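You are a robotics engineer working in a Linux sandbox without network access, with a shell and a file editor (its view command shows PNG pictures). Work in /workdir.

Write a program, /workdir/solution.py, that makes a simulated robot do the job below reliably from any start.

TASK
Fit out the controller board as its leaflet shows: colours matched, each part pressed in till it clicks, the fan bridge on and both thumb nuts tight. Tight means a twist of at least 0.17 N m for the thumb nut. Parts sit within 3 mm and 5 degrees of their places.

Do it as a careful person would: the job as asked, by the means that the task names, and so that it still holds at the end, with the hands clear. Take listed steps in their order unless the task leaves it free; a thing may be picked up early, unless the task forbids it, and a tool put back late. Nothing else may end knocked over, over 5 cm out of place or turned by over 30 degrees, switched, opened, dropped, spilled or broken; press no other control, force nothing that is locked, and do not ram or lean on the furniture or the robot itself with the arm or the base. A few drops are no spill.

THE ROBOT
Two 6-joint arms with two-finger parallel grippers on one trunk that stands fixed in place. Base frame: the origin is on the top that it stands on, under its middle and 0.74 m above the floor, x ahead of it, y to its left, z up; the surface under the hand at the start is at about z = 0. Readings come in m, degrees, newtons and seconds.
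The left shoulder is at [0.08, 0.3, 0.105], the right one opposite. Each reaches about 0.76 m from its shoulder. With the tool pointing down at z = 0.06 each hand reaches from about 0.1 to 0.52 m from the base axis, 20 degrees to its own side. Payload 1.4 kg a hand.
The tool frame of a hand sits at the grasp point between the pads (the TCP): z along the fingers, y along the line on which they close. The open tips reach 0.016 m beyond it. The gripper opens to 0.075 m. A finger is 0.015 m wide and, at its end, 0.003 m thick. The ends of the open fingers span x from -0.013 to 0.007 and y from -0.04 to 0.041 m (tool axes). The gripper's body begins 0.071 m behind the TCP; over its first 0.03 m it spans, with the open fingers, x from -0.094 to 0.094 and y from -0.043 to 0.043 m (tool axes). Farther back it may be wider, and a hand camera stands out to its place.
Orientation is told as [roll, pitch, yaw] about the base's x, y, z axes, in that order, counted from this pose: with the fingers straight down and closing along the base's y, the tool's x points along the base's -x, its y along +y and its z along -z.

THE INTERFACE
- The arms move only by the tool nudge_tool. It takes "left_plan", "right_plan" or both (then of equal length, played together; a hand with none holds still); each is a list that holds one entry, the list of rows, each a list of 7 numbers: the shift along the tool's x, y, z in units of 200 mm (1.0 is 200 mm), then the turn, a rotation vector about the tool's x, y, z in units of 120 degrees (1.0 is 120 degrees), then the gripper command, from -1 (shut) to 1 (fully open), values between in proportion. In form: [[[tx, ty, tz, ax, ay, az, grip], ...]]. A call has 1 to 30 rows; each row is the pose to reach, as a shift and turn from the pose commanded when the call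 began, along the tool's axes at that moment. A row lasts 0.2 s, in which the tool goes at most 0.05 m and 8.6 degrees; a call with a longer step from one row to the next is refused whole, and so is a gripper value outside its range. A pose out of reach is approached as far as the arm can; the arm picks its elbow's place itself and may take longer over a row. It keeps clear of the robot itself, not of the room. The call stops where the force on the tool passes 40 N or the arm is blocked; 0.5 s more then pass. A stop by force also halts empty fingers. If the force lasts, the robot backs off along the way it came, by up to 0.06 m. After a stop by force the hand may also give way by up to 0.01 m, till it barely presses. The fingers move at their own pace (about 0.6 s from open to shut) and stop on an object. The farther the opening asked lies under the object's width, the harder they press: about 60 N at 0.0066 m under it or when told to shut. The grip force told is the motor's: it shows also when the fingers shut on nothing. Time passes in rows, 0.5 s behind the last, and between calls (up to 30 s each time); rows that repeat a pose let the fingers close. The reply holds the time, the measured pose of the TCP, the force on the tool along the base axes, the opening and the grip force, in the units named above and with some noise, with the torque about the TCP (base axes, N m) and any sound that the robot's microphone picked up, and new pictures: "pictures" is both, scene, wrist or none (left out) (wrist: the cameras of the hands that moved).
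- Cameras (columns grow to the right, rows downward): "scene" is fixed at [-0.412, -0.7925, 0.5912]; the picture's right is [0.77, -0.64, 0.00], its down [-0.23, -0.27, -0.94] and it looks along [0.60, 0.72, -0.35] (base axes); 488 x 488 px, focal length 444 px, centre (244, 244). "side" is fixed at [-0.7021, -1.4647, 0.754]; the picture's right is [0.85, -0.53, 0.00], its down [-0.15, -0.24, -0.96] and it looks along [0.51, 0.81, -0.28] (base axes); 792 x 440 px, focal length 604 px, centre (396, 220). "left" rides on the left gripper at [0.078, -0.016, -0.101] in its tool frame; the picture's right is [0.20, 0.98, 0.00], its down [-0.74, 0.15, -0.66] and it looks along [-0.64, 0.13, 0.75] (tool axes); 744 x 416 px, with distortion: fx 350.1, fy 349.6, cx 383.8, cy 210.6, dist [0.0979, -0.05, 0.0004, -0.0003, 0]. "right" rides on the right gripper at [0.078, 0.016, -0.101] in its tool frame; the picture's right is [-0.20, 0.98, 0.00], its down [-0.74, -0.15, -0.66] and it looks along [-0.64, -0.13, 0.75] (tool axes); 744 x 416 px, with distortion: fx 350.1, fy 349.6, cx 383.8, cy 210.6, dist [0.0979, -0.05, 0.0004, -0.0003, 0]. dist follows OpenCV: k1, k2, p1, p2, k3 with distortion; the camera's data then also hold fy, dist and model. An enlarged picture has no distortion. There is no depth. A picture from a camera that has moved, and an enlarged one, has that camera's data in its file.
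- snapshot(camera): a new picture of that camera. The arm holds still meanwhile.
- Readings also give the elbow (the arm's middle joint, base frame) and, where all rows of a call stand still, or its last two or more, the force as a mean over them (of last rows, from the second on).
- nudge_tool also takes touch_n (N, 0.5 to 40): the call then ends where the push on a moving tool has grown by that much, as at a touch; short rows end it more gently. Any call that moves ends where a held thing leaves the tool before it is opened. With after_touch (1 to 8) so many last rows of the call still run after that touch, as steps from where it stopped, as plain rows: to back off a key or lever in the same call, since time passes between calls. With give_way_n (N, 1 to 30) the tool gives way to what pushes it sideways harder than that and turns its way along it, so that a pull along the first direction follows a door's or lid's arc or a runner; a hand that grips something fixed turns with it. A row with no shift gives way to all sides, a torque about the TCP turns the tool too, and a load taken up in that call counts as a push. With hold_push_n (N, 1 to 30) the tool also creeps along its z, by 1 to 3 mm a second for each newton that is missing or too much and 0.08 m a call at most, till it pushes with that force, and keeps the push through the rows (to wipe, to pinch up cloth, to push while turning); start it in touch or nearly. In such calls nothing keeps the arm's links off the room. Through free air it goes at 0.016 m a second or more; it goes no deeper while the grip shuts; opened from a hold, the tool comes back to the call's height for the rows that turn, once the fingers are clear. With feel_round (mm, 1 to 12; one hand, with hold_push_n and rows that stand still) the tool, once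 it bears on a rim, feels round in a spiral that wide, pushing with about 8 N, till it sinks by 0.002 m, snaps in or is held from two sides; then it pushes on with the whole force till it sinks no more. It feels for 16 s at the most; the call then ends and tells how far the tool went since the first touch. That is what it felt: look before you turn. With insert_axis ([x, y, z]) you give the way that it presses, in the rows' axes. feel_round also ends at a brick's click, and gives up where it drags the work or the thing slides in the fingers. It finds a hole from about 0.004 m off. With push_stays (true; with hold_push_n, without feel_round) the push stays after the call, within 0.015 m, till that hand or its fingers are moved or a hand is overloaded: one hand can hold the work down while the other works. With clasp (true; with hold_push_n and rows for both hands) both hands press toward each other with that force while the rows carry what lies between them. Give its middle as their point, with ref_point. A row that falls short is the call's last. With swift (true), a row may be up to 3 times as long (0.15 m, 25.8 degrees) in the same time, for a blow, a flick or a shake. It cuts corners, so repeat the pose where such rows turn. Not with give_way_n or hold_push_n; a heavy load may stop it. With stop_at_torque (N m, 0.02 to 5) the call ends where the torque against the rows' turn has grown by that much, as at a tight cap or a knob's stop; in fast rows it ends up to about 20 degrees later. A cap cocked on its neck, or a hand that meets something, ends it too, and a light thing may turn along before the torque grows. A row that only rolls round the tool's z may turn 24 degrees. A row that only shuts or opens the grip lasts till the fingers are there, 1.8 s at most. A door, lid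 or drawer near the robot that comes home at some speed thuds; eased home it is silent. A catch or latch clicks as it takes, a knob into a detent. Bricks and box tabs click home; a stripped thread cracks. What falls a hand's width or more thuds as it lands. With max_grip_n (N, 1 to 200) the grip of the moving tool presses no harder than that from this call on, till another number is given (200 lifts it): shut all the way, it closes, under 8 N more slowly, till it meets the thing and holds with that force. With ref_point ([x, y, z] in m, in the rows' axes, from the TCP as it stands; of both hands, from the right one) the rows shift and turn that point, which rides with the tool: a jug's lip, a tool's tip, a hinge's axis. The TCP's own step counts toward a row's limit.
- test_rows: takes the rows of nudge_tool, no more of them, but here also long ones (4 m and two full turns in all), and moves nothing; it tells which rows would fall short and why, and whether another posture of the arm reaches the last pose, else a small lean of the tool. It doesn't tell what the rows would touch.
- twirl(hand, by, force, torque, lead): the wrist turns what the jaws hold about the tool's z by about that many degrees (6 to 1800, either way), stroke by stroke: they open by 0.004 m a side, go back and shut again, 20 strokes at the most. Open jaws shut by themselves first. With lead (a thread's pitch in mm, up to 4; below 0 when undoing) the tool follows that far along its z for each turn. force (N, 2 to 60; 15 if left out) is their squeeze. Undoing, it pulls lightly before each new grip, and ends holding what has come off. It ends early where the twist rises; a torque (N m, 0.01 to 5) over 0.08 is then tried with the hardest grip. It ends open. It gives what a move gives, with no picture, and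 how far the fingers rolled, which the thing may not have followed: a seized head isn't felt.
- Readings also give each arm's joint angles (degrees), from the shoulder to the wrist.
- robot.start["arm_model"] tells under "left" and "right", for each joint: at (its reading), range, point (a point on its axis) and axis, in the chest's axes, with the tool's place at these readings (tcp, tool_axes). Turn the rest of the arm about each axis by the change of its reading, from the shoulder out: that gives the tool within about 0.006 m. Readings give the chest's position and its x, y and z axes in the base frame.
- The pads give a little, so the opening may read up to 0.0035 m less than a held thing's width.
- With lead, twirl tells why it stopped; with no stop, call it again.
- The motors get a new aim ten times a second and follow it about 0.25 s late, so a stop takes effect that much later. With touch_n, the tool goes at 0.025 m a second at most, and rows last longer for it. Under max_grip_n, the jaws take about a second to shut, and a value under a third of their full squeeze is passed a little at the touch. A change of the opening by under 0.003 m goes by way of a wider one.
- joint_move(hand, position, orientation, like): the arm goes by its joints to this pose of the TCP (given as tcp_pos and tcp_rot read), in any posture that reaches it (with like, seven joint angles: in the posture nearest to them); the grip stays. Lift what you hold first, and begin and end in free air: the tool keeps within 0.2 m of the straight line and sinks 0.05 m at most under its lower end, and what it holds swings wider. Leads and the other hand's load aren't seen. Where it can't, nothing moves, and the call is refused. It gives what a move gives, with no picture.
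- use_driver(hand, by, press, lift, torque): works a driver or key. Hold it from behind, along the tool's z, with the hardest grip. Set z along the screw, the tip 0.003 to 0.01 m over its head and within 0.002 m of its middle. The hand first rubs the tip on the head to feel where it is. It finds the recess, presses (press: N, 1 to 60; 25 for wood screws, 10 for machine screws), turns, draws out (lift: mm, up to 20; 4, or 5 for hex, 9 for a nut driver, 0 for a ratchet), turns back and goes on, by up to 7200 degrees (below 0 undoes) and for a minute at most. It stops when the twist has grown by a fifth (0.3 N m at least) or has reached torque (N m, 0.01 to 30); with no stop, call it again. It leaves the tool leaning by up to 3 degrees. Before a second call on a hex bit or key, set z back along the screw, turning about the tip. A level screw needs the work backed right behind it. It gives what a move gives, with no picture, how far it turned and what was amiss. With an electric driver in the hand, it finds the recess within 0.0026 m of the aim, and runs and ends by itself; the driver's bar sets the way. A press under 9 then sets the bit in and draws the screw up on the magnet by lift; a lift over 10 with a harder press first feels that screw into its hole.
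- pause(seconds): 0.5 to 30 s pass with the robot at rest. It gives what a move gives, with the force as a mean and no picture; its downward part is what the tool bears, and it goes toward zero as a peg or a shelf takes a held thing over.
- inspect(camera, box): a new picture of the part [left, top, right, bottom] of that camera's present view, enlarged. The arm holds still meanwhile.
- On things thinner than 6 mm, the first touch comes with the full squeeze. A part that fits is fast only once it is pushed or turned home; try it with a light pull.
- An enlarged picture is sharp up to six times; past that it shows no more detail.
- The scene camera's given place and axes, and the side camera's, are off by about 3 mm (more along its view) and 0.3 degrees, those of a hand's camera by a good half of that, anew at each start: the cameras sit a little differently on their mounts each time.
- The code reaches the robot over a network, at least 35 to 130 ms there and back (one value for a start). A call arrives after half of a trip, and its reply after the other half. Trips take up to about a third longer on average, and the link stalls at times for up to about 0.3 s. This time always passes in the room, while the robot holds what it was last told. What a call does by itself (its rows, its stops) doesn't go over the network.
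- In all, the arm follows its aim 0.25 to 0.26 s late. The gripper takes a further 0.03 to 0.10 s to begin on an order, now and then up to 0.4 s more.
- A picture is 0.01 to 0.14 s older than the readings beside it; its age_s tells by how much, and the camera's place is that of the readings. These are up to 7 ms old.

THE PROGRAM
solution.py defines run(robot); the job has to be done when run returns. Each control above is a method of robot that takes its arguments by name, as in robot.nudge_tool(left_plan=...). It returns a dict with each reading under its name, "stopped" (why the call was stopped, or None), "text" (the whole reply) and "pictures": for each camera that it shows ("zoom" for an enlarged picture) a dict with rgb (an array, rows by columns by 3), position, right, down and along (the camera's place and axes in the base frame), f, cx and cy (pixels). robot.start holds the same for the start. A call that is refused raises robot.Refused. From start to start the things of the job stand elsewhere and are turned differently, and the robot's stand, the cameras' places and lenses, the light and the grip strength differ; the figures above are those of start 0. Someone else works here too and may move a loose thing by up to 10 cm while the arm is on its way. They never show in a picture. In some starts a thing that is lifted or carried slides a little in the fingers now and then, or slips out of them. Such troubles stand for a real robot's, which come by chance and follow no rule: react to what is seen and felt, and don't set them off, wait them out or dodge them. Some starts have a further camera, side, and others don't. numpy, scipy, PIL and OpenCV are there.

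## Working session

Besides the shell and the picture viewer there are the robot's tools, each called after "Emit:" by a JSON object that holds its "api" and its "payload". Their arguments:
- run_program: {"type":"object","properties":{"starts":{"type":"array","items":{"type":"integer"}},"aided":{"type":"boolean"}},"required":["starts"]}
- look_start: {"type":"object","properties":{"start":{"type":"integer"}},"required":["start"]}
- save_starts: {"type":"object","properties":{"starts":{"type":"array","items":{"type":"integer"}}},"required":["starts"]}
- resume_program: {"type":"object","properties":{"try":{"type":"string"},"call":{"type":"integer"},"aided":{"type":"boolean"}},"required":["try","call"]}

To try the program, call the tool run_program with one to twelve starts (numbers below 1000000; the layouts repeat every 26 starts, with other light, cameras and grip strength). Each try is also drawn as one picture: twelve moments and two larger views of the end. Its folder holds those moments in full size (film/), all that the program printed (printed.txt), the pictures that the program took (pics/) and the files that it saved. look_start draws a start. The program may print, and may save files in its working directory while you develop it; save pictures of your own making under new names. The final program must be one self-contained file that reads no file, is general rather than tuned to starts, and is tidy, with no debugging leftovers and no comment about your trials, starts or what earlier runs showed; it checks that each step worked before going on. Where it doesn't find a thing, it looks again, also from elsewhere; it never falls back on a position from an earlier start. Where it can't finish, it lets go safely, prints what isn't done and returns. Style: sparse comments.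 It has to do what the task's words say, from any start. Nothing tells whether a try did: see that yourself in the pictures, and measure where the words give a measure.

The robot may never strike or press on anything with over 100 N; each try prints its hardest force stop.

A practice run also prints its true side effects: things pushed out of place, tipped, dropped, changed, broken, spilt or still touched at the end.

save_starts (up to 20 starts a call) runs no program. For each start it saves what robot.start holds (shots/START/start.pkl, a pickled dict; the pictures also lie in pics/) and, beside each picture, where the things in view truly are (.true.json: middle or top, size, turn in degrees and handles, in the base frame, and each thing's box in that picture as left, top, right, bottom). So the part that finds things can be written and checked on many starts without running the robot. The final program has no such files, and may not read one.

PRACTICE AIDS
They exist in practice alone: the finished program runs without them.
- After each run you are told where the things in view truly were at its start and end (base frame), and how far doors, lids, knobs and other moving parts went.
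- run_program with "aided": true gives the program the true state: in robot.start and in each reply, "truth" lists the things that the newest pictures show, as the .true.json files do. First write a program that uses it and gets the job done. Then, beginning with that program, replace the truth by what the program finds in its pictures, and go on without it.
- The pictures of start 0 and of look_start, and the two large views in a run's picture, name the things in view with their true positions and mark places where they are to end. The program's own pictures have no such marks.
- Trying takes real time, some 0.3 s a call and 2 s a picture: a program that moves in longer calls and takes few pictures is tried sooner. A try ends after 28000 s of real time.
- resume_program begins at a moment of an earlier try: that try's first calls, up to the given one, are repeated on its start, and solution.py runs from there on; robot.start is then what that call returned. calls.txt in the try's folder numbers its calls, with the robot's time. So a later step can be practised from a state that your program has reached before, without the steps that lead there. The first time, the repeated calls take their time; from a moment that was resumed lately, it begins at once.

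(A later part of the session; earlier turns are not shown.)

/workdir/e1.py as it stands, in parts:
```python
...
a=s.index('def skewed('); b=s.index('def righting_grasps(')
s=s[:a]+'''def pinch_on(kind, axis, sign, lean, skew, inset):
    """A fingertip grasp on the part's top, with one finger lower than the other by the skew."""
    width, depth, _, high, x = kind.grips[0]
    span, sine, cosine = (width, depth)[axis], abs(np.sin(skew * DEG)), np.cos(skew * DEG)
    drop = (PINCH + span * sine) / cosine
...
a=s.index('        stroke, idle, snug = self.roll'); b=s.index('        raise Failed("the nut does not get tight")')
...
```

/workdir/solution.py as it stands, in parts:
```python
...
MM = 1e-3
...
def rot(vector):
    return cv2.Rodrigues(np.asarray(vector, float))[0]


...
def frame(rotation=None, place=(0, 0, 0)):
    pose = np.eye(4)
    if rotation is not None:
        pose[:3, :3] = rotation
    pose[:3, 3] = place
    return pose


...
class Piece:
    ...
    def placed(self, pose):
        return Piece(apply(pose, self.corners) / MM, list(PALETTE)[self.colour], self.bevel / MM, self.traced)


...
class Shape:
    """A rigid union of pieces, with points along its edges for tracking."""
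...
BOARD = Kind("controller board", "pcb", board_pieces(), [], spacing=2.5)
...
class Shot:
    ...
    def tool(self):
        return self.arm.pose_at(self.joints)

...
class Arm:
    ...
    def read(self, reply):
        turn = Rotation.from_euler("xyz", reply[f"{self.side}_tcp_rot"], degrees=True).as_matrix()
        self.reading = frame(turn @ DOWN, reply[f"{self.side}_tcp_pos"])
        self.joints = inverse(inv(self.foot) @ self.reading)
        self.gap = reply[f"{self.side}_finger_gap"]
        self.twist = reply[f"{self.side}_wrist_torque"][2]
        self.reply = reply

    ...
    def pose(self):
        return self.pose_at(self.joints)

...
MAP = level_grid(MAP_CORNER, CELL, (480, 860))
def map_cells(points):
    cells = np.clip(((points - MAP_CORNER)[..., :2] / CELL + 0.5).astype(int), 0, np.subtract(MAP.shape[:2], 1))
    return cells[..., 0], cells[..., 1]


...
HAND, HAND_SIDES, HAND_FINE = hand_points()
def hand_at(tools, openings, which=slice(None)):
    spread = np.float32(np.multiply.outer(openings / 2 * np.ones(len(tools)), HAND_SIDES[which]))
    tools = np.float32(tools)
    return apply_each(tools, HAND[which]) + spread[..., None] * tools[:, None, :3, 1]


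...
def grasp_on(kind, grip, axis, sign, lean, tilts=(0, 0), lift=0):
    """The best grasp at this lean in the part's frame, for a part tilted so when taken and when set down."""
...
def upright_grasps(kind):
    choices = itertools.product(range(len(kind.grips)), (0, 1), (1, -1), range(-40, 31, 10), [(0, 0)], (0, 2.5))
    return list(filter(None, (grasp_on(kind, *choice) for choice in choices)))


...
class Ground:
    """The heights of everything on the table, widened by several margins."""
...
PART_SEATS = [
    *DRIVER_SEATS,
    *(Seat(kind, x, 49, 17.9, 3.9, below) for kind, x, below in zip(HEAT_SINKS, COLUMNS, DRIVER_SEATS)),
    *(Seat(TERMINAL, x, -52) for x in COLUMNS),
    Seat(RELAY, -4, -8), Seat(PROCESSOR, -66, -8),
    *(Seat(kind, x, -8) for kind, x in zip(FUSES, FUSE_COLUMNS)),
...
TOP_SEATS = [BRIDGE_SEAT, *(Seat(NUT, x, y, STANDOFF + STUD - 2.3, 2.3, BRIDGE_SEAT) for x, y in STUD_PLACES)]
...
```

Emit:
{"api": "run_program", "payload": {"starts": [97,100,101,102,103,104]}}

```text
start 97: the program ran to its end; ended at 1455 s after 611 calls; force stops 0; side effects: none; picture: runs/039_start97/film.png
truly, at the start (base frame, m): fan bridge middle [0.46, -0.106, 0.007], turned -93.0 degrees; red driver module middle [0.453, 0.199, 0.011], turned 116.0 degrees; red heat sink middle [0.187, 0.214, 0.009], turned 130.0 degrees; blue driver module middle [0.173, 0.005, 0.011], turned -164.0 degrees; yellow driver module middle [0.492, 0.128, 0.011], turned -69.0 degrees; yellow heat sink middle [0.217, -0.131, 0.009], turned -148.0 degrees; purple driver module middle [0.248, 0.111, 0.011], turned -69.0 degrees; purple heat sink middle [0.273, 0.062, 0.009], turned 141.0 degrees; terminal block middle [0.123, -0.351, 0.011], turned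 98.0 degrees; terminal block middle [0.443, -0.267, 0.011], turned -149.0 degrees; terminal block middle [0.287, -0.232, 0.011], turned 86.0 degrees; terminal block middle [0.223, -0.28, 0.011], turned 155.0 degrees; processor module middle [0.443, 0.053, 0.01], turned -81.0 degrees; relay middle [0.416, 0.148, 0.016], turned -124.0 degrees; red fuse middle [0.235, -0.236, 0.015], turned -92.0 degrees; blue fuse middle [0.419, -0.407, 0.015], turned 159.0 degrees
truly, at the end (base frame, m): fan bridge middle [0.366, -0.1, 0.057], turned -90.0 degrees; red driver module middle [0.367, -0.031, 0.023], turned -90.0 degrees; red heat sink middle [0.372, -0.031, 0.039], turned 90.0 degrees; blue driver module middle [0.367, -0.077, 0.023], turned -90.0 degrees; yellow driver module middle [0.367, -0.123, 0.023], turned -90.0 degrees; yellow heat sink middle [0.372, -0.123, 0.039], turned -90.0 degrees; purple driver module middle [0.367, -0.169, 0.023], turned -89.0 degrees; purple heat sink middle [0.372, -0.169, 0.039], turned 90.0 degrees; terminal block middle [0.271, -0.169, 0.023], turned -90.0 degrees; terminal block middle [0.271, -0.077, 0.023], turned -90.0 degrees; terminal block middle [0.271, -0.031, 0.023], turned -90.0 degrees; terminal block middle [0.271, -0.123, 0.023], turned -90.0 degrees; processor module middle [0.315, -0.034, 0.022], turned -90.0 degrees; relay middle [0.315, -0.096, 0.028], turned -90.0 degrees; red fuse middle [0.315, -0.138, 0.026], turned -90.0 degrees; blue fuse middle [0.315, -0.166, 0.026], turned 90.0 degrees

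start 100: the program ran to its end; ended at 1401 s after 577 calls; force stops 0; side effects: none; picture: runs/039_start100/film.png
truly, at the start (base frame, m): fan bridge middle [0.448, 0.3, 0.007], turned -90.0 degrees; red driver module middle [0.292, 0.582, 0.011], turned 157.0 degrees; red heat sink middle [0.497, 0.32, 0.009], turned 3.0 degrees; blue driver module middle [0.213, 0.32, 0.011], turned -129.0 degrees; blue heat sink middle [0.4, 0.439, 0.009], turned -91.0 degrees; yellow driver module middle [0.322, 0.525, 0.011], turned 155.0 degrees; purple driver module middle [0.177, 0.538, 0.011], turned -38.0 degrees; terminal block middle [0.163, 0.367, 0.011], turned -107.0 degrees; terminal block middle [0.515, 0.037, 0.011], turned 64.0 degrees; terminal block middle [0.505, 0.39, 0.011], turned 108.0 degrees; terminal block middle [0.439, 0.034, 0.011], turned -39.0 degrees; processor module middle [0.412, 0.504, 0.01], turned 116.0 degrees; relay middle [0.55, -0.01, 0.016], turned -164.0 degrees; red fuse middle [0.415, 0.111, 0.015], turned -144.0 degrees; blue fuse middle [0.332, 0.124, 0.015], turned 93.0 degrees; yellow fuse middle [0.137, 0.035, 0.015], turned -133.0 degrees
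truly, at the end (base frame, m): fan bridge middle [0.366, 0.299, 0.057], turned 90.0 degrees; red driver module middle [0.367, 0.369, 0.023], turned -90.0 degrees; blue driver module middle [0.367, 0.323, 0.023], turned -90.0 degrees; yellow driver module middle [0.367, 0.277, 0.023], turned -90.0 degrees; purple driver module middle [0.367, 0.231, 0.023], turned -90.0 degrees; terminal block middle [0.271, 0.323, 0.023], turned -90.0 degrees; terminal block middle [0.271, 0.277, 0.023], turned -90.0 degrees; terminal block middle [0.271, 0.369, 0.023], turned -90.0 degrees; terminal block middle [0.271, 0.231, 0.023], turned -90.0 degrees; processor module middle [0.315, 0.366, 0.022], turned -90.0 degrees; relay middle [0.315, 0.304, 0.028], turned -90.0 degrees; red fuse middle [0.315, 0.262, 0.026], turned -90.0 degrees; blue fuse middle [0.315, 0.234, 0.026], turned 90.0 degrees; yellow fuse middle [0.315, 0.206, 0.026], turned -90.0 degrees; thumb nut middle [0.367, 0.402, 0.06], turned -104.0 degrees; thumb nut middle [0.367, 0.198, 0.06], turned -144.0 degrees

start 101: the program ran to its end; ended at 1487 s after 605 calls; force stops 0; side effects: none; picture: runs/039_start101/film.png
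truly, at the start (base frame, m): fan bridge middle [0.172, 0.142, 0.007], turned -160.0 degrees; red driver module middle [0.5, 0.013, 0.011], turned -40.0 degrees; red heat sink middle [0.354, 0.304, 0.009], turned -168.0 degrees; blue driver module middle [0.449, 0.182, 0.011], turned 134.0 degrees; blue heat sink middle [0.462, 0.118, 0.009], turned -67.0 degrees; yellow driver module middle [0.504, 0.211, 0.011], turned 42.0 degrees; yellow heat sink middle [0.158, -0.032, 0.009], turned 56.0 degrees; purple driver module middle [0.378, 0.244, 0.011], turned -158.0 degrees; purple heat sink middle [0.303, 0.31, 0.009], turned -150.0 degrees; terminal block middle [0.419, 0.084, 0.011], turned -28.0 degrees; terminal block middle [0.444, -0.094, 0.011], turned 127.0 degrees; terminal block middle [0.445, -0.25, 0.011], turned 133.0 degrees; terminal block middle [0.113, -0.106, 0.011], turned -54.0 degrees; processor module middle [0.371, 0.158, 0.01], turned 98.0 degrees; relay middle [0.515, -0.27, 0.016], turned -67.0 degrees; red fuse middle [0.248, -0.139, 0.015], turned 138.0 degrees
truly, at the end (base frame, m): fan bridge middle [0.367, 0.0, 0.057], turned -90.0 degrees; red driver module middle [0.367, 0.069, 0.023], turned -90.0 degrees; blue driver module middle [0.367, 0.023, 0.023], turned -90.0 degrees; blue heat sink middle [0.372, 0.023, 0.039], turned -89.0 degrees; yellow driver module middle [0.367, -0.023, 0.023], turned -90.0 degrees; yellow heat sink middle [0.372, -0.023, 0.039], turned 90.0 degrees; purple driver module middle [0.367, -0.069, 0.023], turned -90.0 degrees; terminal block middle [0.271, 0.069, 0.023], turned -90.0 degrees; terminal block middle [0.271, 0.023, 0.023], turned -90.0 degrees; terminal block middle [0.271, -0.069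, 0.023], turned -90.0 degrees; terminal block middle [0.271, -0.023, 0.023], turned -90.0 degrees; processor module middle [0.315, 0.066, 0.022], turned -90.0 degrees; relay middle [0.315, 0.004, 0.028], turned -90.0 degrees; red fuse middle [0.315, -0.038, 0.026], turned 90.0 degrees; blue fuse middle [0.315, -0.066, 0.026], turned 90.0 degrees; yellow fuse middle [0.315, -0.094, 0.026], turned -90.0 degrees

start 102: the program ran to its end; ended at 1491 s after 638 calls; force stops 0; side effects: none; picture: runs/039_start102/film.png
truly, at the start (base frame, m): fan bridge middle [0.459, -0.146, 0.007], turned -88.0 degrees; red driver module middle [0.272, 0.12, 0.011], turned -30.0 degrees; blue driver module middle [0.556, 0.16, 0.011], turned 33.0 degrees; blue heat sink middle [0.133, 0.013, 0.009], turned 15.0 degrees; yellow driver module middle [0.226, -0.055, 0.011], turned -4.0 degrees; purple driver module middle [0.103, -0.084, 0.011], turned -19.0 degrees; terminal block middle [0.155, -0.161, 0.011], turned -178.0 degrees; terminal block middle [0.185, -0.048, 0.011], turned 85.0 degrees; terminal block middle [0.291, -0.388, 0.011], turned 166.0 degrees; terminal block middle [0.473, -0.304, 0.011], turned 161.0 degrees; processor module middle [0.367, 0.165, 0.01], turned -120.0 degrees; relay middle [0.492, 0.125, 0.016], turned 177.0 degrees; red fuse middle [0.405, -0.229, 0.015], turned 3.0 degrees; blue fuse middle [0.354, -0.423, 0.015], turned -175.0 degrees; yellow fuse middle [0.197, -0.175, 0.015], turned -151.0 degrees; thumb nut middle [0.538, -0.406, 0.007], turned 106.0 degrees
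truly, at the end (base frame, m): fan bridge middle [0.366, -0.101, 0.057], turned -90.0 degrees; red driver module middle [0.367, -0.031, 0.023], turned -90.0 degrees; blue driver module middle [0.367, -0.077, 0.023], turned -90.0 degrees; blue heat sink middle [0.372, -0.077, 0.039], turned -90.0 degrees; yellow driver module middle [0.367, -0.123, 0.023], turned -90.0 degrees; purple driver module middle [0.367, -0.169, 0.023], turned -90.0 degrees; terminal block middle [0.271, -0.077, 0.023], turned -90.0 degrees; terminal block middle [0.271, -0.031, 0.023], turned -90.0 degrees; terminal block middle [0.271, -0.169, 0.023], turned -90.0 degrees; terminal block middle [0.271, -0.123, 0.023], turned -90.0 degrees; processor module middle [0.315, -0.034, 0.022], turned -90.0 degrees; relay middle [0.315, -0.096, 0.028], turned -90.0 degrees; red fuse middle [0.315, -0.138, 0.026], turned 90.0 degrees; blue fuse middle [0.315, -0.166, 0.026], turned -90.0 degrees; yellow fuse middle [0.315, -0.194, 0.026], turned -90.0 degrees; thumb nut middle [0.367, -0.202, 0.06], turned 66.0 degrees

start 103: the program ran to its end; ended at 1458 s after 601 calls; force stops 0; side effects: none; picture: runs/039_start103/film.png
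truly, at the start (base frame, m): fan bridge middle [0.375, -0.057, 0.007], turned -93.0 degrees; red driver module middle [0.093, 0.087, 0.011], turned 20.0 degrees; red heat sink middle [0.19, 0.084, 0.009], turned -171.0 degrees; blue driver module middle [0.133, -0.112, 0.011], turned -100.0 degrees; blue heat sink middle [0.286, 0.198, 0.009], turned -118.0 degrees; yellow driver module middle [0.417, 0.209, 0.011], turned 150.0 degrees; yellow heat sink middle [0.328, 0.178, 0.009], turned -156.0 degrees; purple driver module middle [0.329, 0.128, 0.011], turned -7.0 degrees; purple heat sink middle [0.192, 0.202, 0.009], turned -16.0 degrees; terminal block middle [0.262, -0.248, 0.011], turned 37.0 degrees; terminal block middle [0.463, -0.345, 0.011], turned 169.0 degrees; terminal block middle [0.363, -0.205, 0.011], turned -55.0 degrees; terminal block middle [0.018, -0.132, 0.011], turned 69.0 degrees; processor module middle [0.419, 0.145, 0.01], turned -134.0 degrees; relay middle [0.168, -0.006, 0.016], turned 45.0 degrees; red fuse middle [0.129, -0.062, 0.015], turned 113.0 degrees
truly, at the end (base frame, m): fan bridge middle [0.317, -0.05, 0.057], turned -90.0 degrees; red heat sink middle [0.322, 0.019, 0.039], turned -90.0 degrees; blue driver module middle [0.317, -0.027, 0.023], turned -89.0 degrees; blue heat sink middle [0.322, -0.027, 0.039], turned 90.0 degrees; yellow driver module middle [0.317, -0.073, 0.023], turned -90.0 degrees; yellow heat sink middle [0.322, -0.073, 0.039], turned 90.0 degrees; purple driver module middle [0.317, -0.119, 0.023], turned -90.0 degrees; terminal block middle [0.221, -0.073, 0.023], turned -90.0 degrees; terminal block middle [0.221, -0.119, 0.023], turned -90.0 degrees; terminal block middle [0.221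, -0.027, 0.023], turned -90.0 degrees; terminal block middle [0.221, 0.019, 0.023], turned -90.0 degrees; processor module middle [0.265, 0.016, 0.022], turned -90.0 degrees; relay middle [0.265, -0.046, 0.028], turned -90.0 degrees; red fuse middle [0.264, -0.091, 0.024], turned -92.0 degrees; blue fuse middle [0.265, -0.116, 0.026], turned 90.0 degrees; yellow fuse middle [0.265, -0.144, 0.026], turned 90.0 degrees

start 104: the program ran to its end; ended at 1696 s after 735 calls; force stops 0; side effects: none; picture: runs/039_start104/film.png
truly, at the start (base frame, m): fan bridge middle [0.482, -0.095, 0.007], turned -80.0 degrees; red driver module middle [0.343, 0.108, 0.011], turned 56.0 degrees; red heat sink middle [0.132, -0.008, 0.009], turned 78.0 degrees; blue driver module middle [0.181, -0.225, 0.011], turned 56.0 degrees; blue heat sink middle [0.113, 0.11, 0.009], turned -151.0 degrees; yellow driver module middle [0.498, 0.196, 0.011], turned 128.0 degrees; yellow heat sink middle [0.438, 0.126, 0.009], turned 13.0 degrees; purple driver module middle [0.261, 0.064, 0.011], turned 99.0 degrees; purple heat sink middle [0.192, 0.105, 0.009], turned 91.0 degrees; terminal block middle [0.127, -0.086, 0.011], turned -100.0 degrees; terminal block middle [0.229, 0.006, 0.011], turned 126.0 degrees; terminal block middle [0.168, -0.109, 0.011], turned -132.0 degrees; terminal block middle [0.236, -0.247, 0.011], turned -32.0 degrees; processor module middle [0.439, 0.197, 0.01], turned 89.0 degrees; relay middle [0.401, -0.292, 0.016], turned 31.0 degrees; red fuse middle [0.302, -0.242, 0.005], turned 179.0 degrees
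truly, at the end (base frame, m): fan bridge middle [0.367, -0.099, 0.057], turned 90.0 degrees; red driver module middle [0.367, -0.031, 0.023], turned -90.0 degrees; red heat sink middle [0.372, -0.031, 0.039], turned 90.0 degrees; blue driver module middle [0.367, -0.077, 0.023], turned -90.0 degrees; blue heat sink middle [0.372, -0.077, 0.039], turned -90.0 degrees; yellow driver module middle [0.367, -0.123, 0.023], turned -90.0 degrees; purple driver module middle [0.367, -0.169, 0.023], turned -89.0 degrees; purple heat sink middle [0.372, -0.169, 0.039], turned 90.0 degrees; terminal block middle [0.271, -0.077, 0.023], turned -90.0 degrees; terminal block middle [0.271, -0.169, 0.023], turned -90.0 degrees; processor module middle [0.315, -0.034, 0.022], turned -90.0 degrees; relay middle [0.315, -0.096, 0.028], turned -90.0 degrees; red fuse middle [0.315, -0.138, 0.026], turned 90.0 degrees; blue fuse middle [0.315, -0.166, 0.026], turned -90.0 degrees; yellow fuse middle [0.315, -0.194, 0.026], turned 90.0 degrees; thumb nut middle [0.367, -0.202, 0.06], turned 7.0 degrees
```

```bash
cd /workdir; for s in 97 100 101 102 103 104; do echo == $s; cat runs/039_start$s/printed.txt; done; ls runs/039_start103 runs/039_start103/film; ls runs/039_start103/pics | tail -40
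```

```text
== 97
== 100
== 101
== 102
== 103
== 104
runs/039_start103:
calls.txt
film
film.png
pics
printed.txt
solution.py

runs/039_start103/film:
00_0s.png
01_42s.png
02_96s.png
03_141s.png
04_236s.png
05_338s.png
06_520s.png
07_719s.png
08_934s.png
09_1094s.png
10_1282s.png
11_1458s.png
330_zoom.json
330_zoom.png
335_zoom.json
335_zoom.png
345_zoom.json
345_zoom.png
350_zoom.json
350_zoom.png
363_zoom.json
363_zoom.png
368_zoom.json
368_zoom.png
376_zoom.json
376_zoom.png
385_zoom.json
385_zoom.png
393_zoom.json
393_zoom.png
431_zoom.json
431_zoom.png
437_zoom.json
437_zoom.png
445_right.json
445_right.png
447_right.json
447_right.png
452_right.json
452_right.png
456_right.json
456_right.png
461_zoom.json
461_zoom.png
467_zoom.json
467_zoom.png
472_zoom.json
472_zoom.png
566_zoom.json
566_zoom.png
572_zoom.json
572_zoom.png
```

View /workdir/runs/039_start103/film.png

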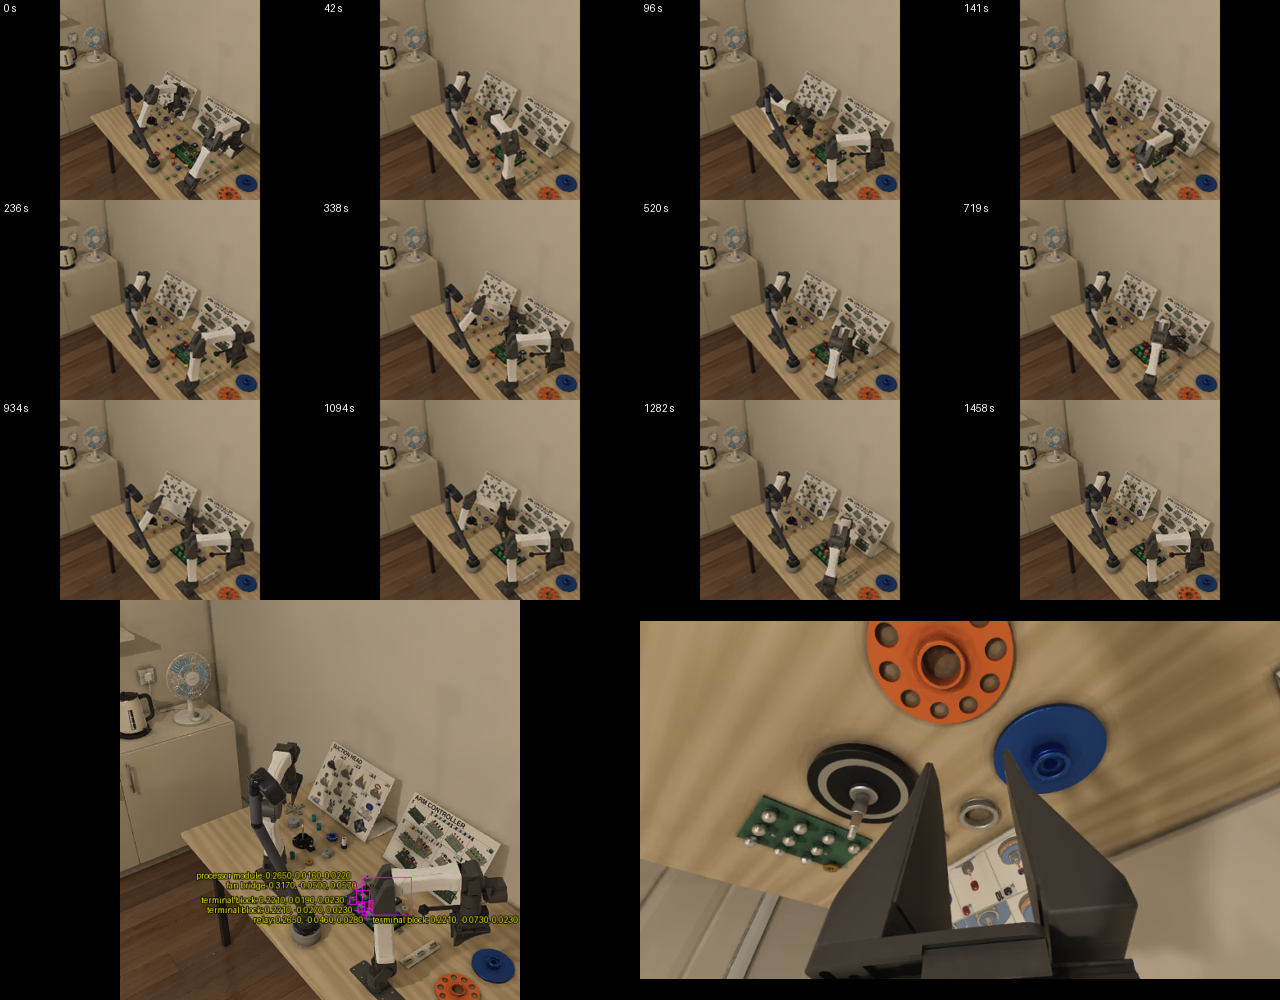

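```bash
cd /workdir && python - <<'EOF'
import cv2,numpy as np,glob
d='runs/039_start103/pics/'
names=['345_zoom','350_zoom','363_zoom','368_zoom','376_zoom','385_zoom','393_zoom','431_zoom','437_zoom','452_right','456_right','572_zoom']
ims=[]
for n in names:
    im=cv2.imread(d+n+'.png'); im=cv2.resize(im,(520,291)); im=im[::-1,::-1].copy(); cv2.putText(im,n,(5,20),0,0.6,(255,255,255),2); ims.append(im)
cv2.imwrite('v/a.png',np.vstack([np.hstack(ims[i:i+3]) for i in range(0,12,3)]))
EOF
sed -n 340,440p runs/039_start103/calls.txt | awk '{printf "%s:%s:%s  ",$1,$2,$4} END {print ""}'
```

```text
340:759.3:inspect  341:764.7:nudge_tool  342:765.7:nudge_tool  343:766.6:nudge_tool  344:767.6:nudge_tool  345:768.6:nudge_tool  346:770.0:nudge_tool  347:773.3:nudge_tool  348:773.4:inspect  349:778.8:nudge_tool  350:779.8:nudge_tool  351:780.8:nudge_tool  352:781.8:nudge_tool  353:783.0:nudge_tool  354:784.4:nudge_tool  355:785.6:nudge_tool  356:789.2:nudge_tool  357:792.2:nudge_tool  358:793.2:nudge_tool  359:794.2:nudge_tool  360:795.2:nudge_tool  361:796.5:nudge_tool  362:799.3:nudge_tool  363:802.3:nudge_tool  364:803.7:nudge_tool  365:804.8:nudge_tool  366:805.8:nudge_tool  367:806.8:nudge_tool  368:807.6:nudge_tool  369:809.0:nudge_tool  370:810.3:nudge_tool  371:812.7:nudge_tool  372:815.7:nudge_tool  373:816.7:nudge_tool  374:817.7:nudge_tool  375:818.7:nudge_tool  376:820.1:nudge_tool  377:821.9:nudge_tool  378:824.9:nudge_tool  379:825.8:nudge_tool  380:826.9:nudge_tool  381:827.9:nudge_tool  382:829.3:nudge_tool  383:834.9:nudge_tool  384:838.3:nudge_tool  385:838.4:inspect  386:841.6:nudge_tool  387:843.0:nudge_tool  388:844.2:nudge_tool  389:850.2:nudge_tool  390:850.2:inspect  391:856.0:nudge_tool  392:856.9:nudge_tool  393:857.9:nudge_tool  394:859.0:nudge_tool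  395:860.3:nudge_tool  396:861.5:nudge_tool  397:864.3:nudge_tool  398:864.4:snapshot  399:869.9:nudge_tool  400:870.0:snapshot  401:873.5:nudge_tool  402:875.1:nudge_tool  403:876.3:nudge_tool  404:880.5:nudge_tool  405:880.6:snapshot  406:886.3:nudge_tool  407:887.3:nudge_tool  408:887.3:snapshot  409:888.9:nudge_tool  410:890.3:nudge_tool  411:891.5:nudge_tool  412:894.6:nudge_tool  413:894.6:inspect  414:899.8:nudge_tool  415:901.8:nudge_tool  416:902.6:joint_move  417:906.0:nudge_tool  418:910.6:nudge_tool  419:910.7:inspect  420:914.0:nudge_tool  421:915.4:nudge_tool  422:916.5:nudge_tool  423:921.5:nudge_tool  424:921.6:inspect  425:927.0:nudge_tool  426:928.0:nudge_tool  427:933.7:nudge_tool  428:934.9:nudge_tool  429:935.7:nudge_tool  430:936.6:nudge_tool  431:938.0:nudge_tool  432:942.5:nudge_tool  433:945.1:nudge_tool  434:946.5:nudge_tool  435:953.1:nudge_tool  436:958.6:nudge_tool  437:959.4:nudge_tool  438:960.8:nudge_tool  439:964.8:nudge_tool  440:969.8:nudge_tool  
```

View /workdir/v/a.png

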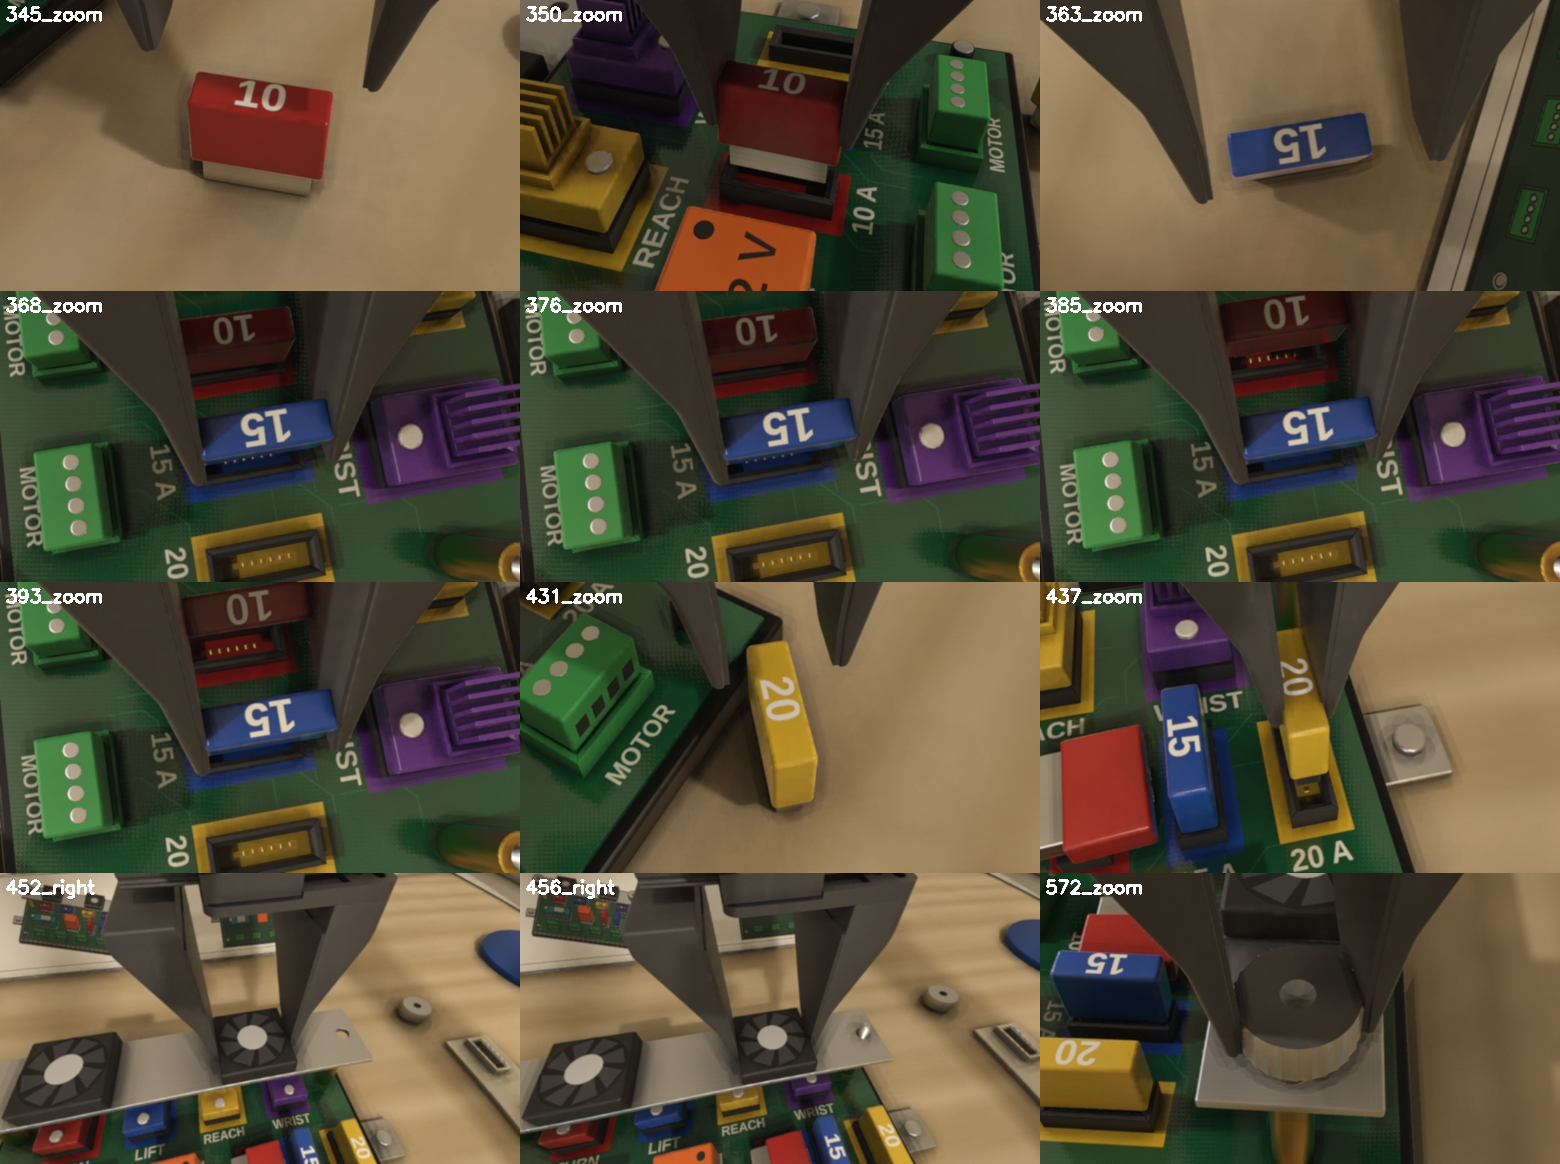

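```bash
cd /workdir
cat > p1.py <<'EOF'
import numpy as np
exec(open('/workdir/solution.py').read())
SEATS=PART_SEATS+TOP_SEATS
board=frame(rot(Z*-np.pi/2),[0.32,-0.05,0.012])
def asm(n):
    return Shape(BOARD.shape.pieces+[p.placed(s.pose) for s in SEATS[:n] for p in s.kind.shape.pieces],2.0)
def terms(g,tool,opening):
    points=hand_at(tool[None],np.array([opening])); cells,h,coarse=map_cells(points),points[...,2],np.int8(~HAND_FINE)
    return [float(np.maximum(d,0).max()/MM) for d in (g.sure[(coarse,*cells)]-h,g.sure[(coarse+1,*cells)]-h+.5*MM)]
import sys
for i in map(int,sys.argv[1:]):
    s=SEATS[i]; g=Ground(np.zeros(MAP.shape[:2],np.float32),[(asm(i),board)])
    print('==',i,s.kind.name)
    for axis in (0,1):
      for sign in (1,-1):
        row=''
        for gr in upright_grasps(s.kind):
            if gr.key.axis==axis and gr.key.sign==sign and gr.key.grip==0 and gr is grasp_on(s.kind,0,axis,sign,gr.key.lean,(0,0),0):
                t=board@s.pose@gr.tool
                a,b=terms(g,t,gr.opening),terms(g,t,gr.width)
                row+=f' {gr.key.lean:3d}:{a[0]:.0f}/{a[1]:.0f}|{b[0]:.0f}/{b[1]:.0f}'
        print(axis,sign,row)
EOF
python p1.py 1 5 9 12 13 14 15 16 18; grep -h "plan .* fuse .*final True" runs/03[3-8]*/log.txt runs/02[89]*/log.txt | sed 's/.*plan //' | awk '{print $1,$4,$5,$6,$7}' | sort | uniq -c | sort -k2,2 -k1nr | head -70
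```

```text
== 1 blue driver module
0 1  -40:0/0|0/0 -30:0/0|0/0 -20:0/0|0/0 -10:0/0|0/0   0:0/0|0/0  10:0/0|0/0  20:0/0|0/0  30:0/0|0/0
0 -1  -40:0/0|0/0 -30:0/0|0/0 -20:0/0|0/0 -10:0/0|0/0   0:0/0|0/0  10:0/0|0/0  20:0/0|0/0  30:0/0|0/0
1 1  -40:0/0|0/0 -30:0/0|0/0 -20:0/0|0/0 -10:0/0|0/0   0:0/0|0/0  10:0/0|0/0  20:0/0|0/0  30:0/4|0/4
1 -1  -40:0/7|0/7 -30:0/0|0/0 -20:0/0|0/0 -10:0/0|0/0   0:0/0|0/0  10:0/0|0/0  20:0/0|0/0  30:0/0|0/0
== 5 blue heat sink
0 1  -40:0/0|0/0 -30:0/0|0/0 -20:0/0|0/0 -10:0/0|0/0   0:0/0|0/0  10:0/0|0/0  20:0/0|0/0  30:0/0|0/0
0 -1  -40:0/0|0/0 -30:0/0|0/0 -20:0/0|0/0 -10:0/0|0/0   0:0/0|0/0  10:0/0|0/0  20:0/0|0/0  30:0/0|0/0
1 1  -40:0/0|0/0 -30:0/0|0/0 -20:0/0|0/0 -10:0/0|0/0   0:0/0|0/0  10:0/0|0/0  20:0/0|0/0  30:0/0|0/0
1 -1  -40:0/0|0/0 -30:0/0|0/0 -20:0/0|0/0 -10:0/0|0/0   0:0/0|0/0  10:0/0|0/0  20:0/0|0/0  30:0/0|0/6
== 9 terminal block
0 1  -40:0/0|0/0 -30:0/0|0/0 -20:0/0|0/0 -10:0/0|0/0   0:0/0|0/0  10:0/0|0/0  20:0/0|0/0  30:0/0|0/0
0 -1  -40:0/0|0/0 -30:0/0|0/0 -20:0/0|0/0 -10:0/0|0/0   0:0/0|0/0  10:0/0|0/0  20:0/0|0/0  30:0/0|0/0
1 1  -40:0/0|0/0 -30:0/0|0/0 -20:0/0|0/0 -10:0/0|0/0   0:0/0|0/0  10:0/0|0/0  20:0/0|0/0  30:0/0|0/0
1 -1  -40:0/0|0/0 -30:0/0|0/0 -20:0/0|0/0 -10:0/0|0/0   0:0/0|0/0  10:0/0|0/0  20:0/0|0/0  30:0/0|0/0
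== 12 relay
0 1  -40:0/0|0/0 -30:0/0|0/0 -20:0/0|0/0 -10:0/0|0/0   0:0/0|0/0  10:0/0|0/0  20:0/0|0/0  30:0/0|0/0
0 -1  -40:0/0|0/0 -30:0/0|0/0 -20:0/0|0/0 -10:0/0|0/0   0:0/0|0/0  10:0/0|0/0  20:0/0|0/0  30:0/0|0/0
1 1  -40:0/0|0/0 -30:0/0|0/0 -20:0/0|0/0 -10:0/0|0/0   0:0/0|0/0  10:0/0|0/0  20:0/0|0/0  30:0/0|0/0
1 -1  -40:0/0|0/0 -30:0/0|0/0 -20:0/0|0/0 -10:0/0|0/0   0:0/0|0/0  10:0/0|0/0  20:0/0|0/0  30:0/0|0/0
== 13 processor module
0 1  -40:0/0|0/0 -30:0/0|0/0 -20:0/0|0/0 -10:0/0|0/0   0:0/0|0/0  10:0/0|0/0  20:0/0|0/0  30:0/0|0/0
0 -1  -40:0/0|0/0 -30:0/0|0/0 -20:0/0|0/0 -10:0/0|0/0   0:0/0|0/0  10:0/3|0/0  20:11/12|3/11  30:20/21|12/21
1 1  -40:0/0|0/0 -30:0/0|0/0 -20:0/0|0/0 -10:0/0|0/0   0:0/0|0/0  10:0/0|0/0  20:0/0|0/0  30:0/4|4/5
1 -1  -40:0/0|0/0 -30:0/0|0/0 -20:0/0|0/0 -10:0/0|0/0   0:0/0|0/0  10:0/0|0/0  20:0/0|0/0  30:0/0|0/0
== 14 red fuse
0 1  -40:0/0|0/0 -30:0/0|0/0 -20:0/0|0/0 -10:0/0|0/0   0:0/0|0/0  10:0/0|0/0  20:0/0|0/0  30:0/0|0/0
0 -1  -40:0/0|0/0 -30:0/0|0/0 -20:0/0|0/0 -10:0/0|0/0   0:0/0|0/0  10:0/0|0/0  20:0/0|0/0  30:0/0|0/0
1 1  -40:0/0|0/0 -30:0/0|0/0 -20:0/0|0/0 -10:0/0|0/0   0:0/0|0/0  10:0/0|0/0  20:0/0|0/0  30:0/0|0/0
1 -1  -40:0/0|0/0 -30:0/0|0/0 -20:0/0|0/0 -10:0/0|0/0   0:0/0|0/0  10:0/0|0/0  20:0/0|0/0  30:0/0|0/1
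== 15 blue fuse
0 1  -40:0/0|0/0 -30:0/0|0/0 -20:0/0|0/0 -10:0/0|0/0   0:0/0|0/0  10:0/0|0/0  20:0/0|0/0  30:0/0|0/0
0 -1  -40:0/0|0/0 -30:0/0|0/0 -20:0/0|0/0 -10:0/0|0/0   0:0/0|0/0  10:0/0|0/0  20:0/0|0/0  30:0/0|0/0
1 1  -40:0/0|0/0 -30:0/0|0/0 -20:0/0|0/0 -10:0/0|0/0   0:0/0|0/0  10:0/0|0/0  20:0/0|0/0  30:0/0|0/0
1 -1  -40:0/0|0/0 -30:0/0|0/0 -20:0/0|0/0 -10:0/0|0/0   0:0/0|0/0  10:0/0|0/0  20:0/0|0/2  30:0/0|0/5
== 16 yellow fuse
0 1  -40:0/0|0/0 -30:0/0|0/0 -20:0/0|0/0 -10:0/0|0/0   0:0/0|0/0  10:0/0|0/0  20:0/0|0/0  30:0/0|0/0
0 -1  -40:0/0|0/0 -30:0/0|0/0 -20:0/0|0/0 -10:0/0|0/0   0:0/0|0/0  10:0/0|0/0  20:2/3|2/2  30:10/11|10/11
1 1  -40:0/0|0/0 -30:0/0|0/0 -20:0/0|0/0 -10:0/0|0/0   0:0/0|0/0  10:0/0|0/0  20:0/0|0/0  30:0/0|0/0
1 -1  -40:0/0|0/0 -30:0/0|0/0 -20:0/0|0/0 -10:0/0|0/0   0:0/0|0/0  10:0/0|0/0  20:0/0|0/2  30:0/0|0/7
== 18 thumb nut
0 1  -40:0/0|0/0 -30:0/0|0/0 -20:0/0|0/0 -10:0/0|0/0   0:0/0|0/0  10:0/0|0/0  20:0/0|0/0  30:0/0|0/0
0 -1  -40:0/0|0/0 -30:0/0|0/0 -20:0/0|0/0 -10:0/0|0/0   0:0/0|0/0  10:0/0|0/0  20:0/0|0/0  30:0/0|0/0
1 1  -40:0/0|0/0 -30:0/0|0/0 -20:0/0|0/0 -10:0/0|0/0   0:0/0|0/0  10:0/0|0/0  20:0/0|0/0  30:0/0|0/0
1 -1  -40:0/0|0/0 -30:0/0|0/0 -20:0/0|0/0 -10:0/0|0/0   0:0/0|0/0  10:0/0|0/0  20:0/0|0/0  30:0/0|0/0
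     11 blue (0, 0, 1, 0,
      4 blue (0, 1, 1, 0,
      1 blue (0, 0, -1, 20,
      1 blue (0, 1, -1, -30,
      1 blue (0, 1, 1, -10,
     11 red (0, 0, 1, 0,
      4 red (0, 1, 1, -10,
      3 red (0, 1, 1, 0,
      2 red (0, 0, 1, -30,
      1 red (0, 0, -1, 0,
     14 yellow (0, 0, 1, 0,
      2 yellow (0, 1, 1, 0,
      1 yellow (0, 0, 1, -10,
      1 yellow (0, 1, 1, -20,
      1 yellow (0, 1, 1, -30,
```

```bash
cd /workdir && grep -l "slipped\|is gone" runs/*/log.txt; grep -h -B6 -A4 "slipped out\|left the tool\|leaves\|fell" runs/0[23]*/log.txt | cut -c1-170 | grep -v "refused\|CHECK" | head -90; grep -h "TROUBLE" runs/02[6-9]*/log.txt runs/03*/log.txt | sed 's/.*TROUBLE //' | sed -E 's/^[a-z ]+ (Failed|Halted)/\1/' | cut -c1-90 | sort | uniq -c | sort -nr
```

```text
runs/035_start42/log.txt
[1829 4013s 3619]   press 9 [0.8 0.1 4.1] [1.8, -0.1, 8.1] []
[1830 4014s 3620]   press 19 [ 0.9  0.5 -1.6] [1.6, -0.6, 15.1] ['heard: snap']
[1833 4018s 3624] plan fan bridge left (0, 1, 1, 0, 0, 0) final True cost 0.1
[1836 4027s 3629] examine 300 fan bridge 0.95 0.94 [ 0.   0.4  0.  -0.  -0.   0. ]
[1838 4032s 3632] picked [ 0.2  0.  -0.8] gap 0.0393 w 0.0397
[1840 4035s 3635] TROUBLE fan bridge Halted('stopped in row 9 (left hand): the held thing left the tool; the commanded pose is now the measured one')
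[1846 4042s 3642] found again [421.3 204.    7.3] 0.7334 1.0
[1848 4048s 3645] examine 301 fan bridge 0.87 0.91 [-0.5 -1.6 -0.1  0.1 -0.  -0.4]
[1848 4048s 3646] plan fan bridge left (0, 0, 1, 0, 0, 0) final True cost 0.1
[1850 4053s 3649] examine 302 fan bridge 0.81 0.9 [-0.8  0.8  0.   0.1  0.   0.1]
--
[120 273s 366] entered [ 0.5  0.1  2.6 -0.  -0.3  0.1] [0.5, -0.2, 1.2] False
[121 274s 367]   press 9 [ 0.1 -0.2 -0.2] [-1.1, -0.7, 6.6] ['heard: snap']
[124 278s 369] plan purple driver module left (0, 1, -1, 0, 0, 0) final True cost 0.3
[126 284s 372] examine 7 purple driver module 1.0 0.94 [-1.6 -0.1  0.  -0.  -0.   1. ]
[128 289s 374] picked [0.8 0.2 0.5] gap 0.0318 w 0.033
[130 296s 378] TROUBLE purple driver module Failed('it slipped out')
[183 385s 467] stock [('terminal block', 0.57, 1.0)] 16
[227 475s 540] stock [('terminal block', 0.71, 1.0)] 16
[227 475s 540] NOT FITTED it slipped out
[227 475s 541] plan red heat sink left (0, 1, 1, 10, 0, 0) final True cost 0.1
[231 513s 553] examine 8 red heat sink 0.97 0.91 [-1.6  1.8  0.2 -0.   0.   2.4]
[235 522s 556] picked [ 0.6 -0.5  1.3] gap 0.0129 w 0.014
     38 Failed('it does not go in')
     36 Failed('it is not where it was')
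     25 Failed('there is no way to grasp it')
     25 Failed('the fingers met something')
      4 Failed('its place stays unclear')
      2 Halted('out of reach')
      2 Failed('the grasp missed')
      1 Halted('stopped in row 9 (left hand): the held thing left the tool; the commanded pose is 
      1 Halted('stopped in row 11 (right hand): the force on the tool passed its limit at 43 N (th
      1 Halted('stopped in row 1 (right hand): the force on the tool passed its limit at 40 N (the
      1 Failed('it slipped out')
```

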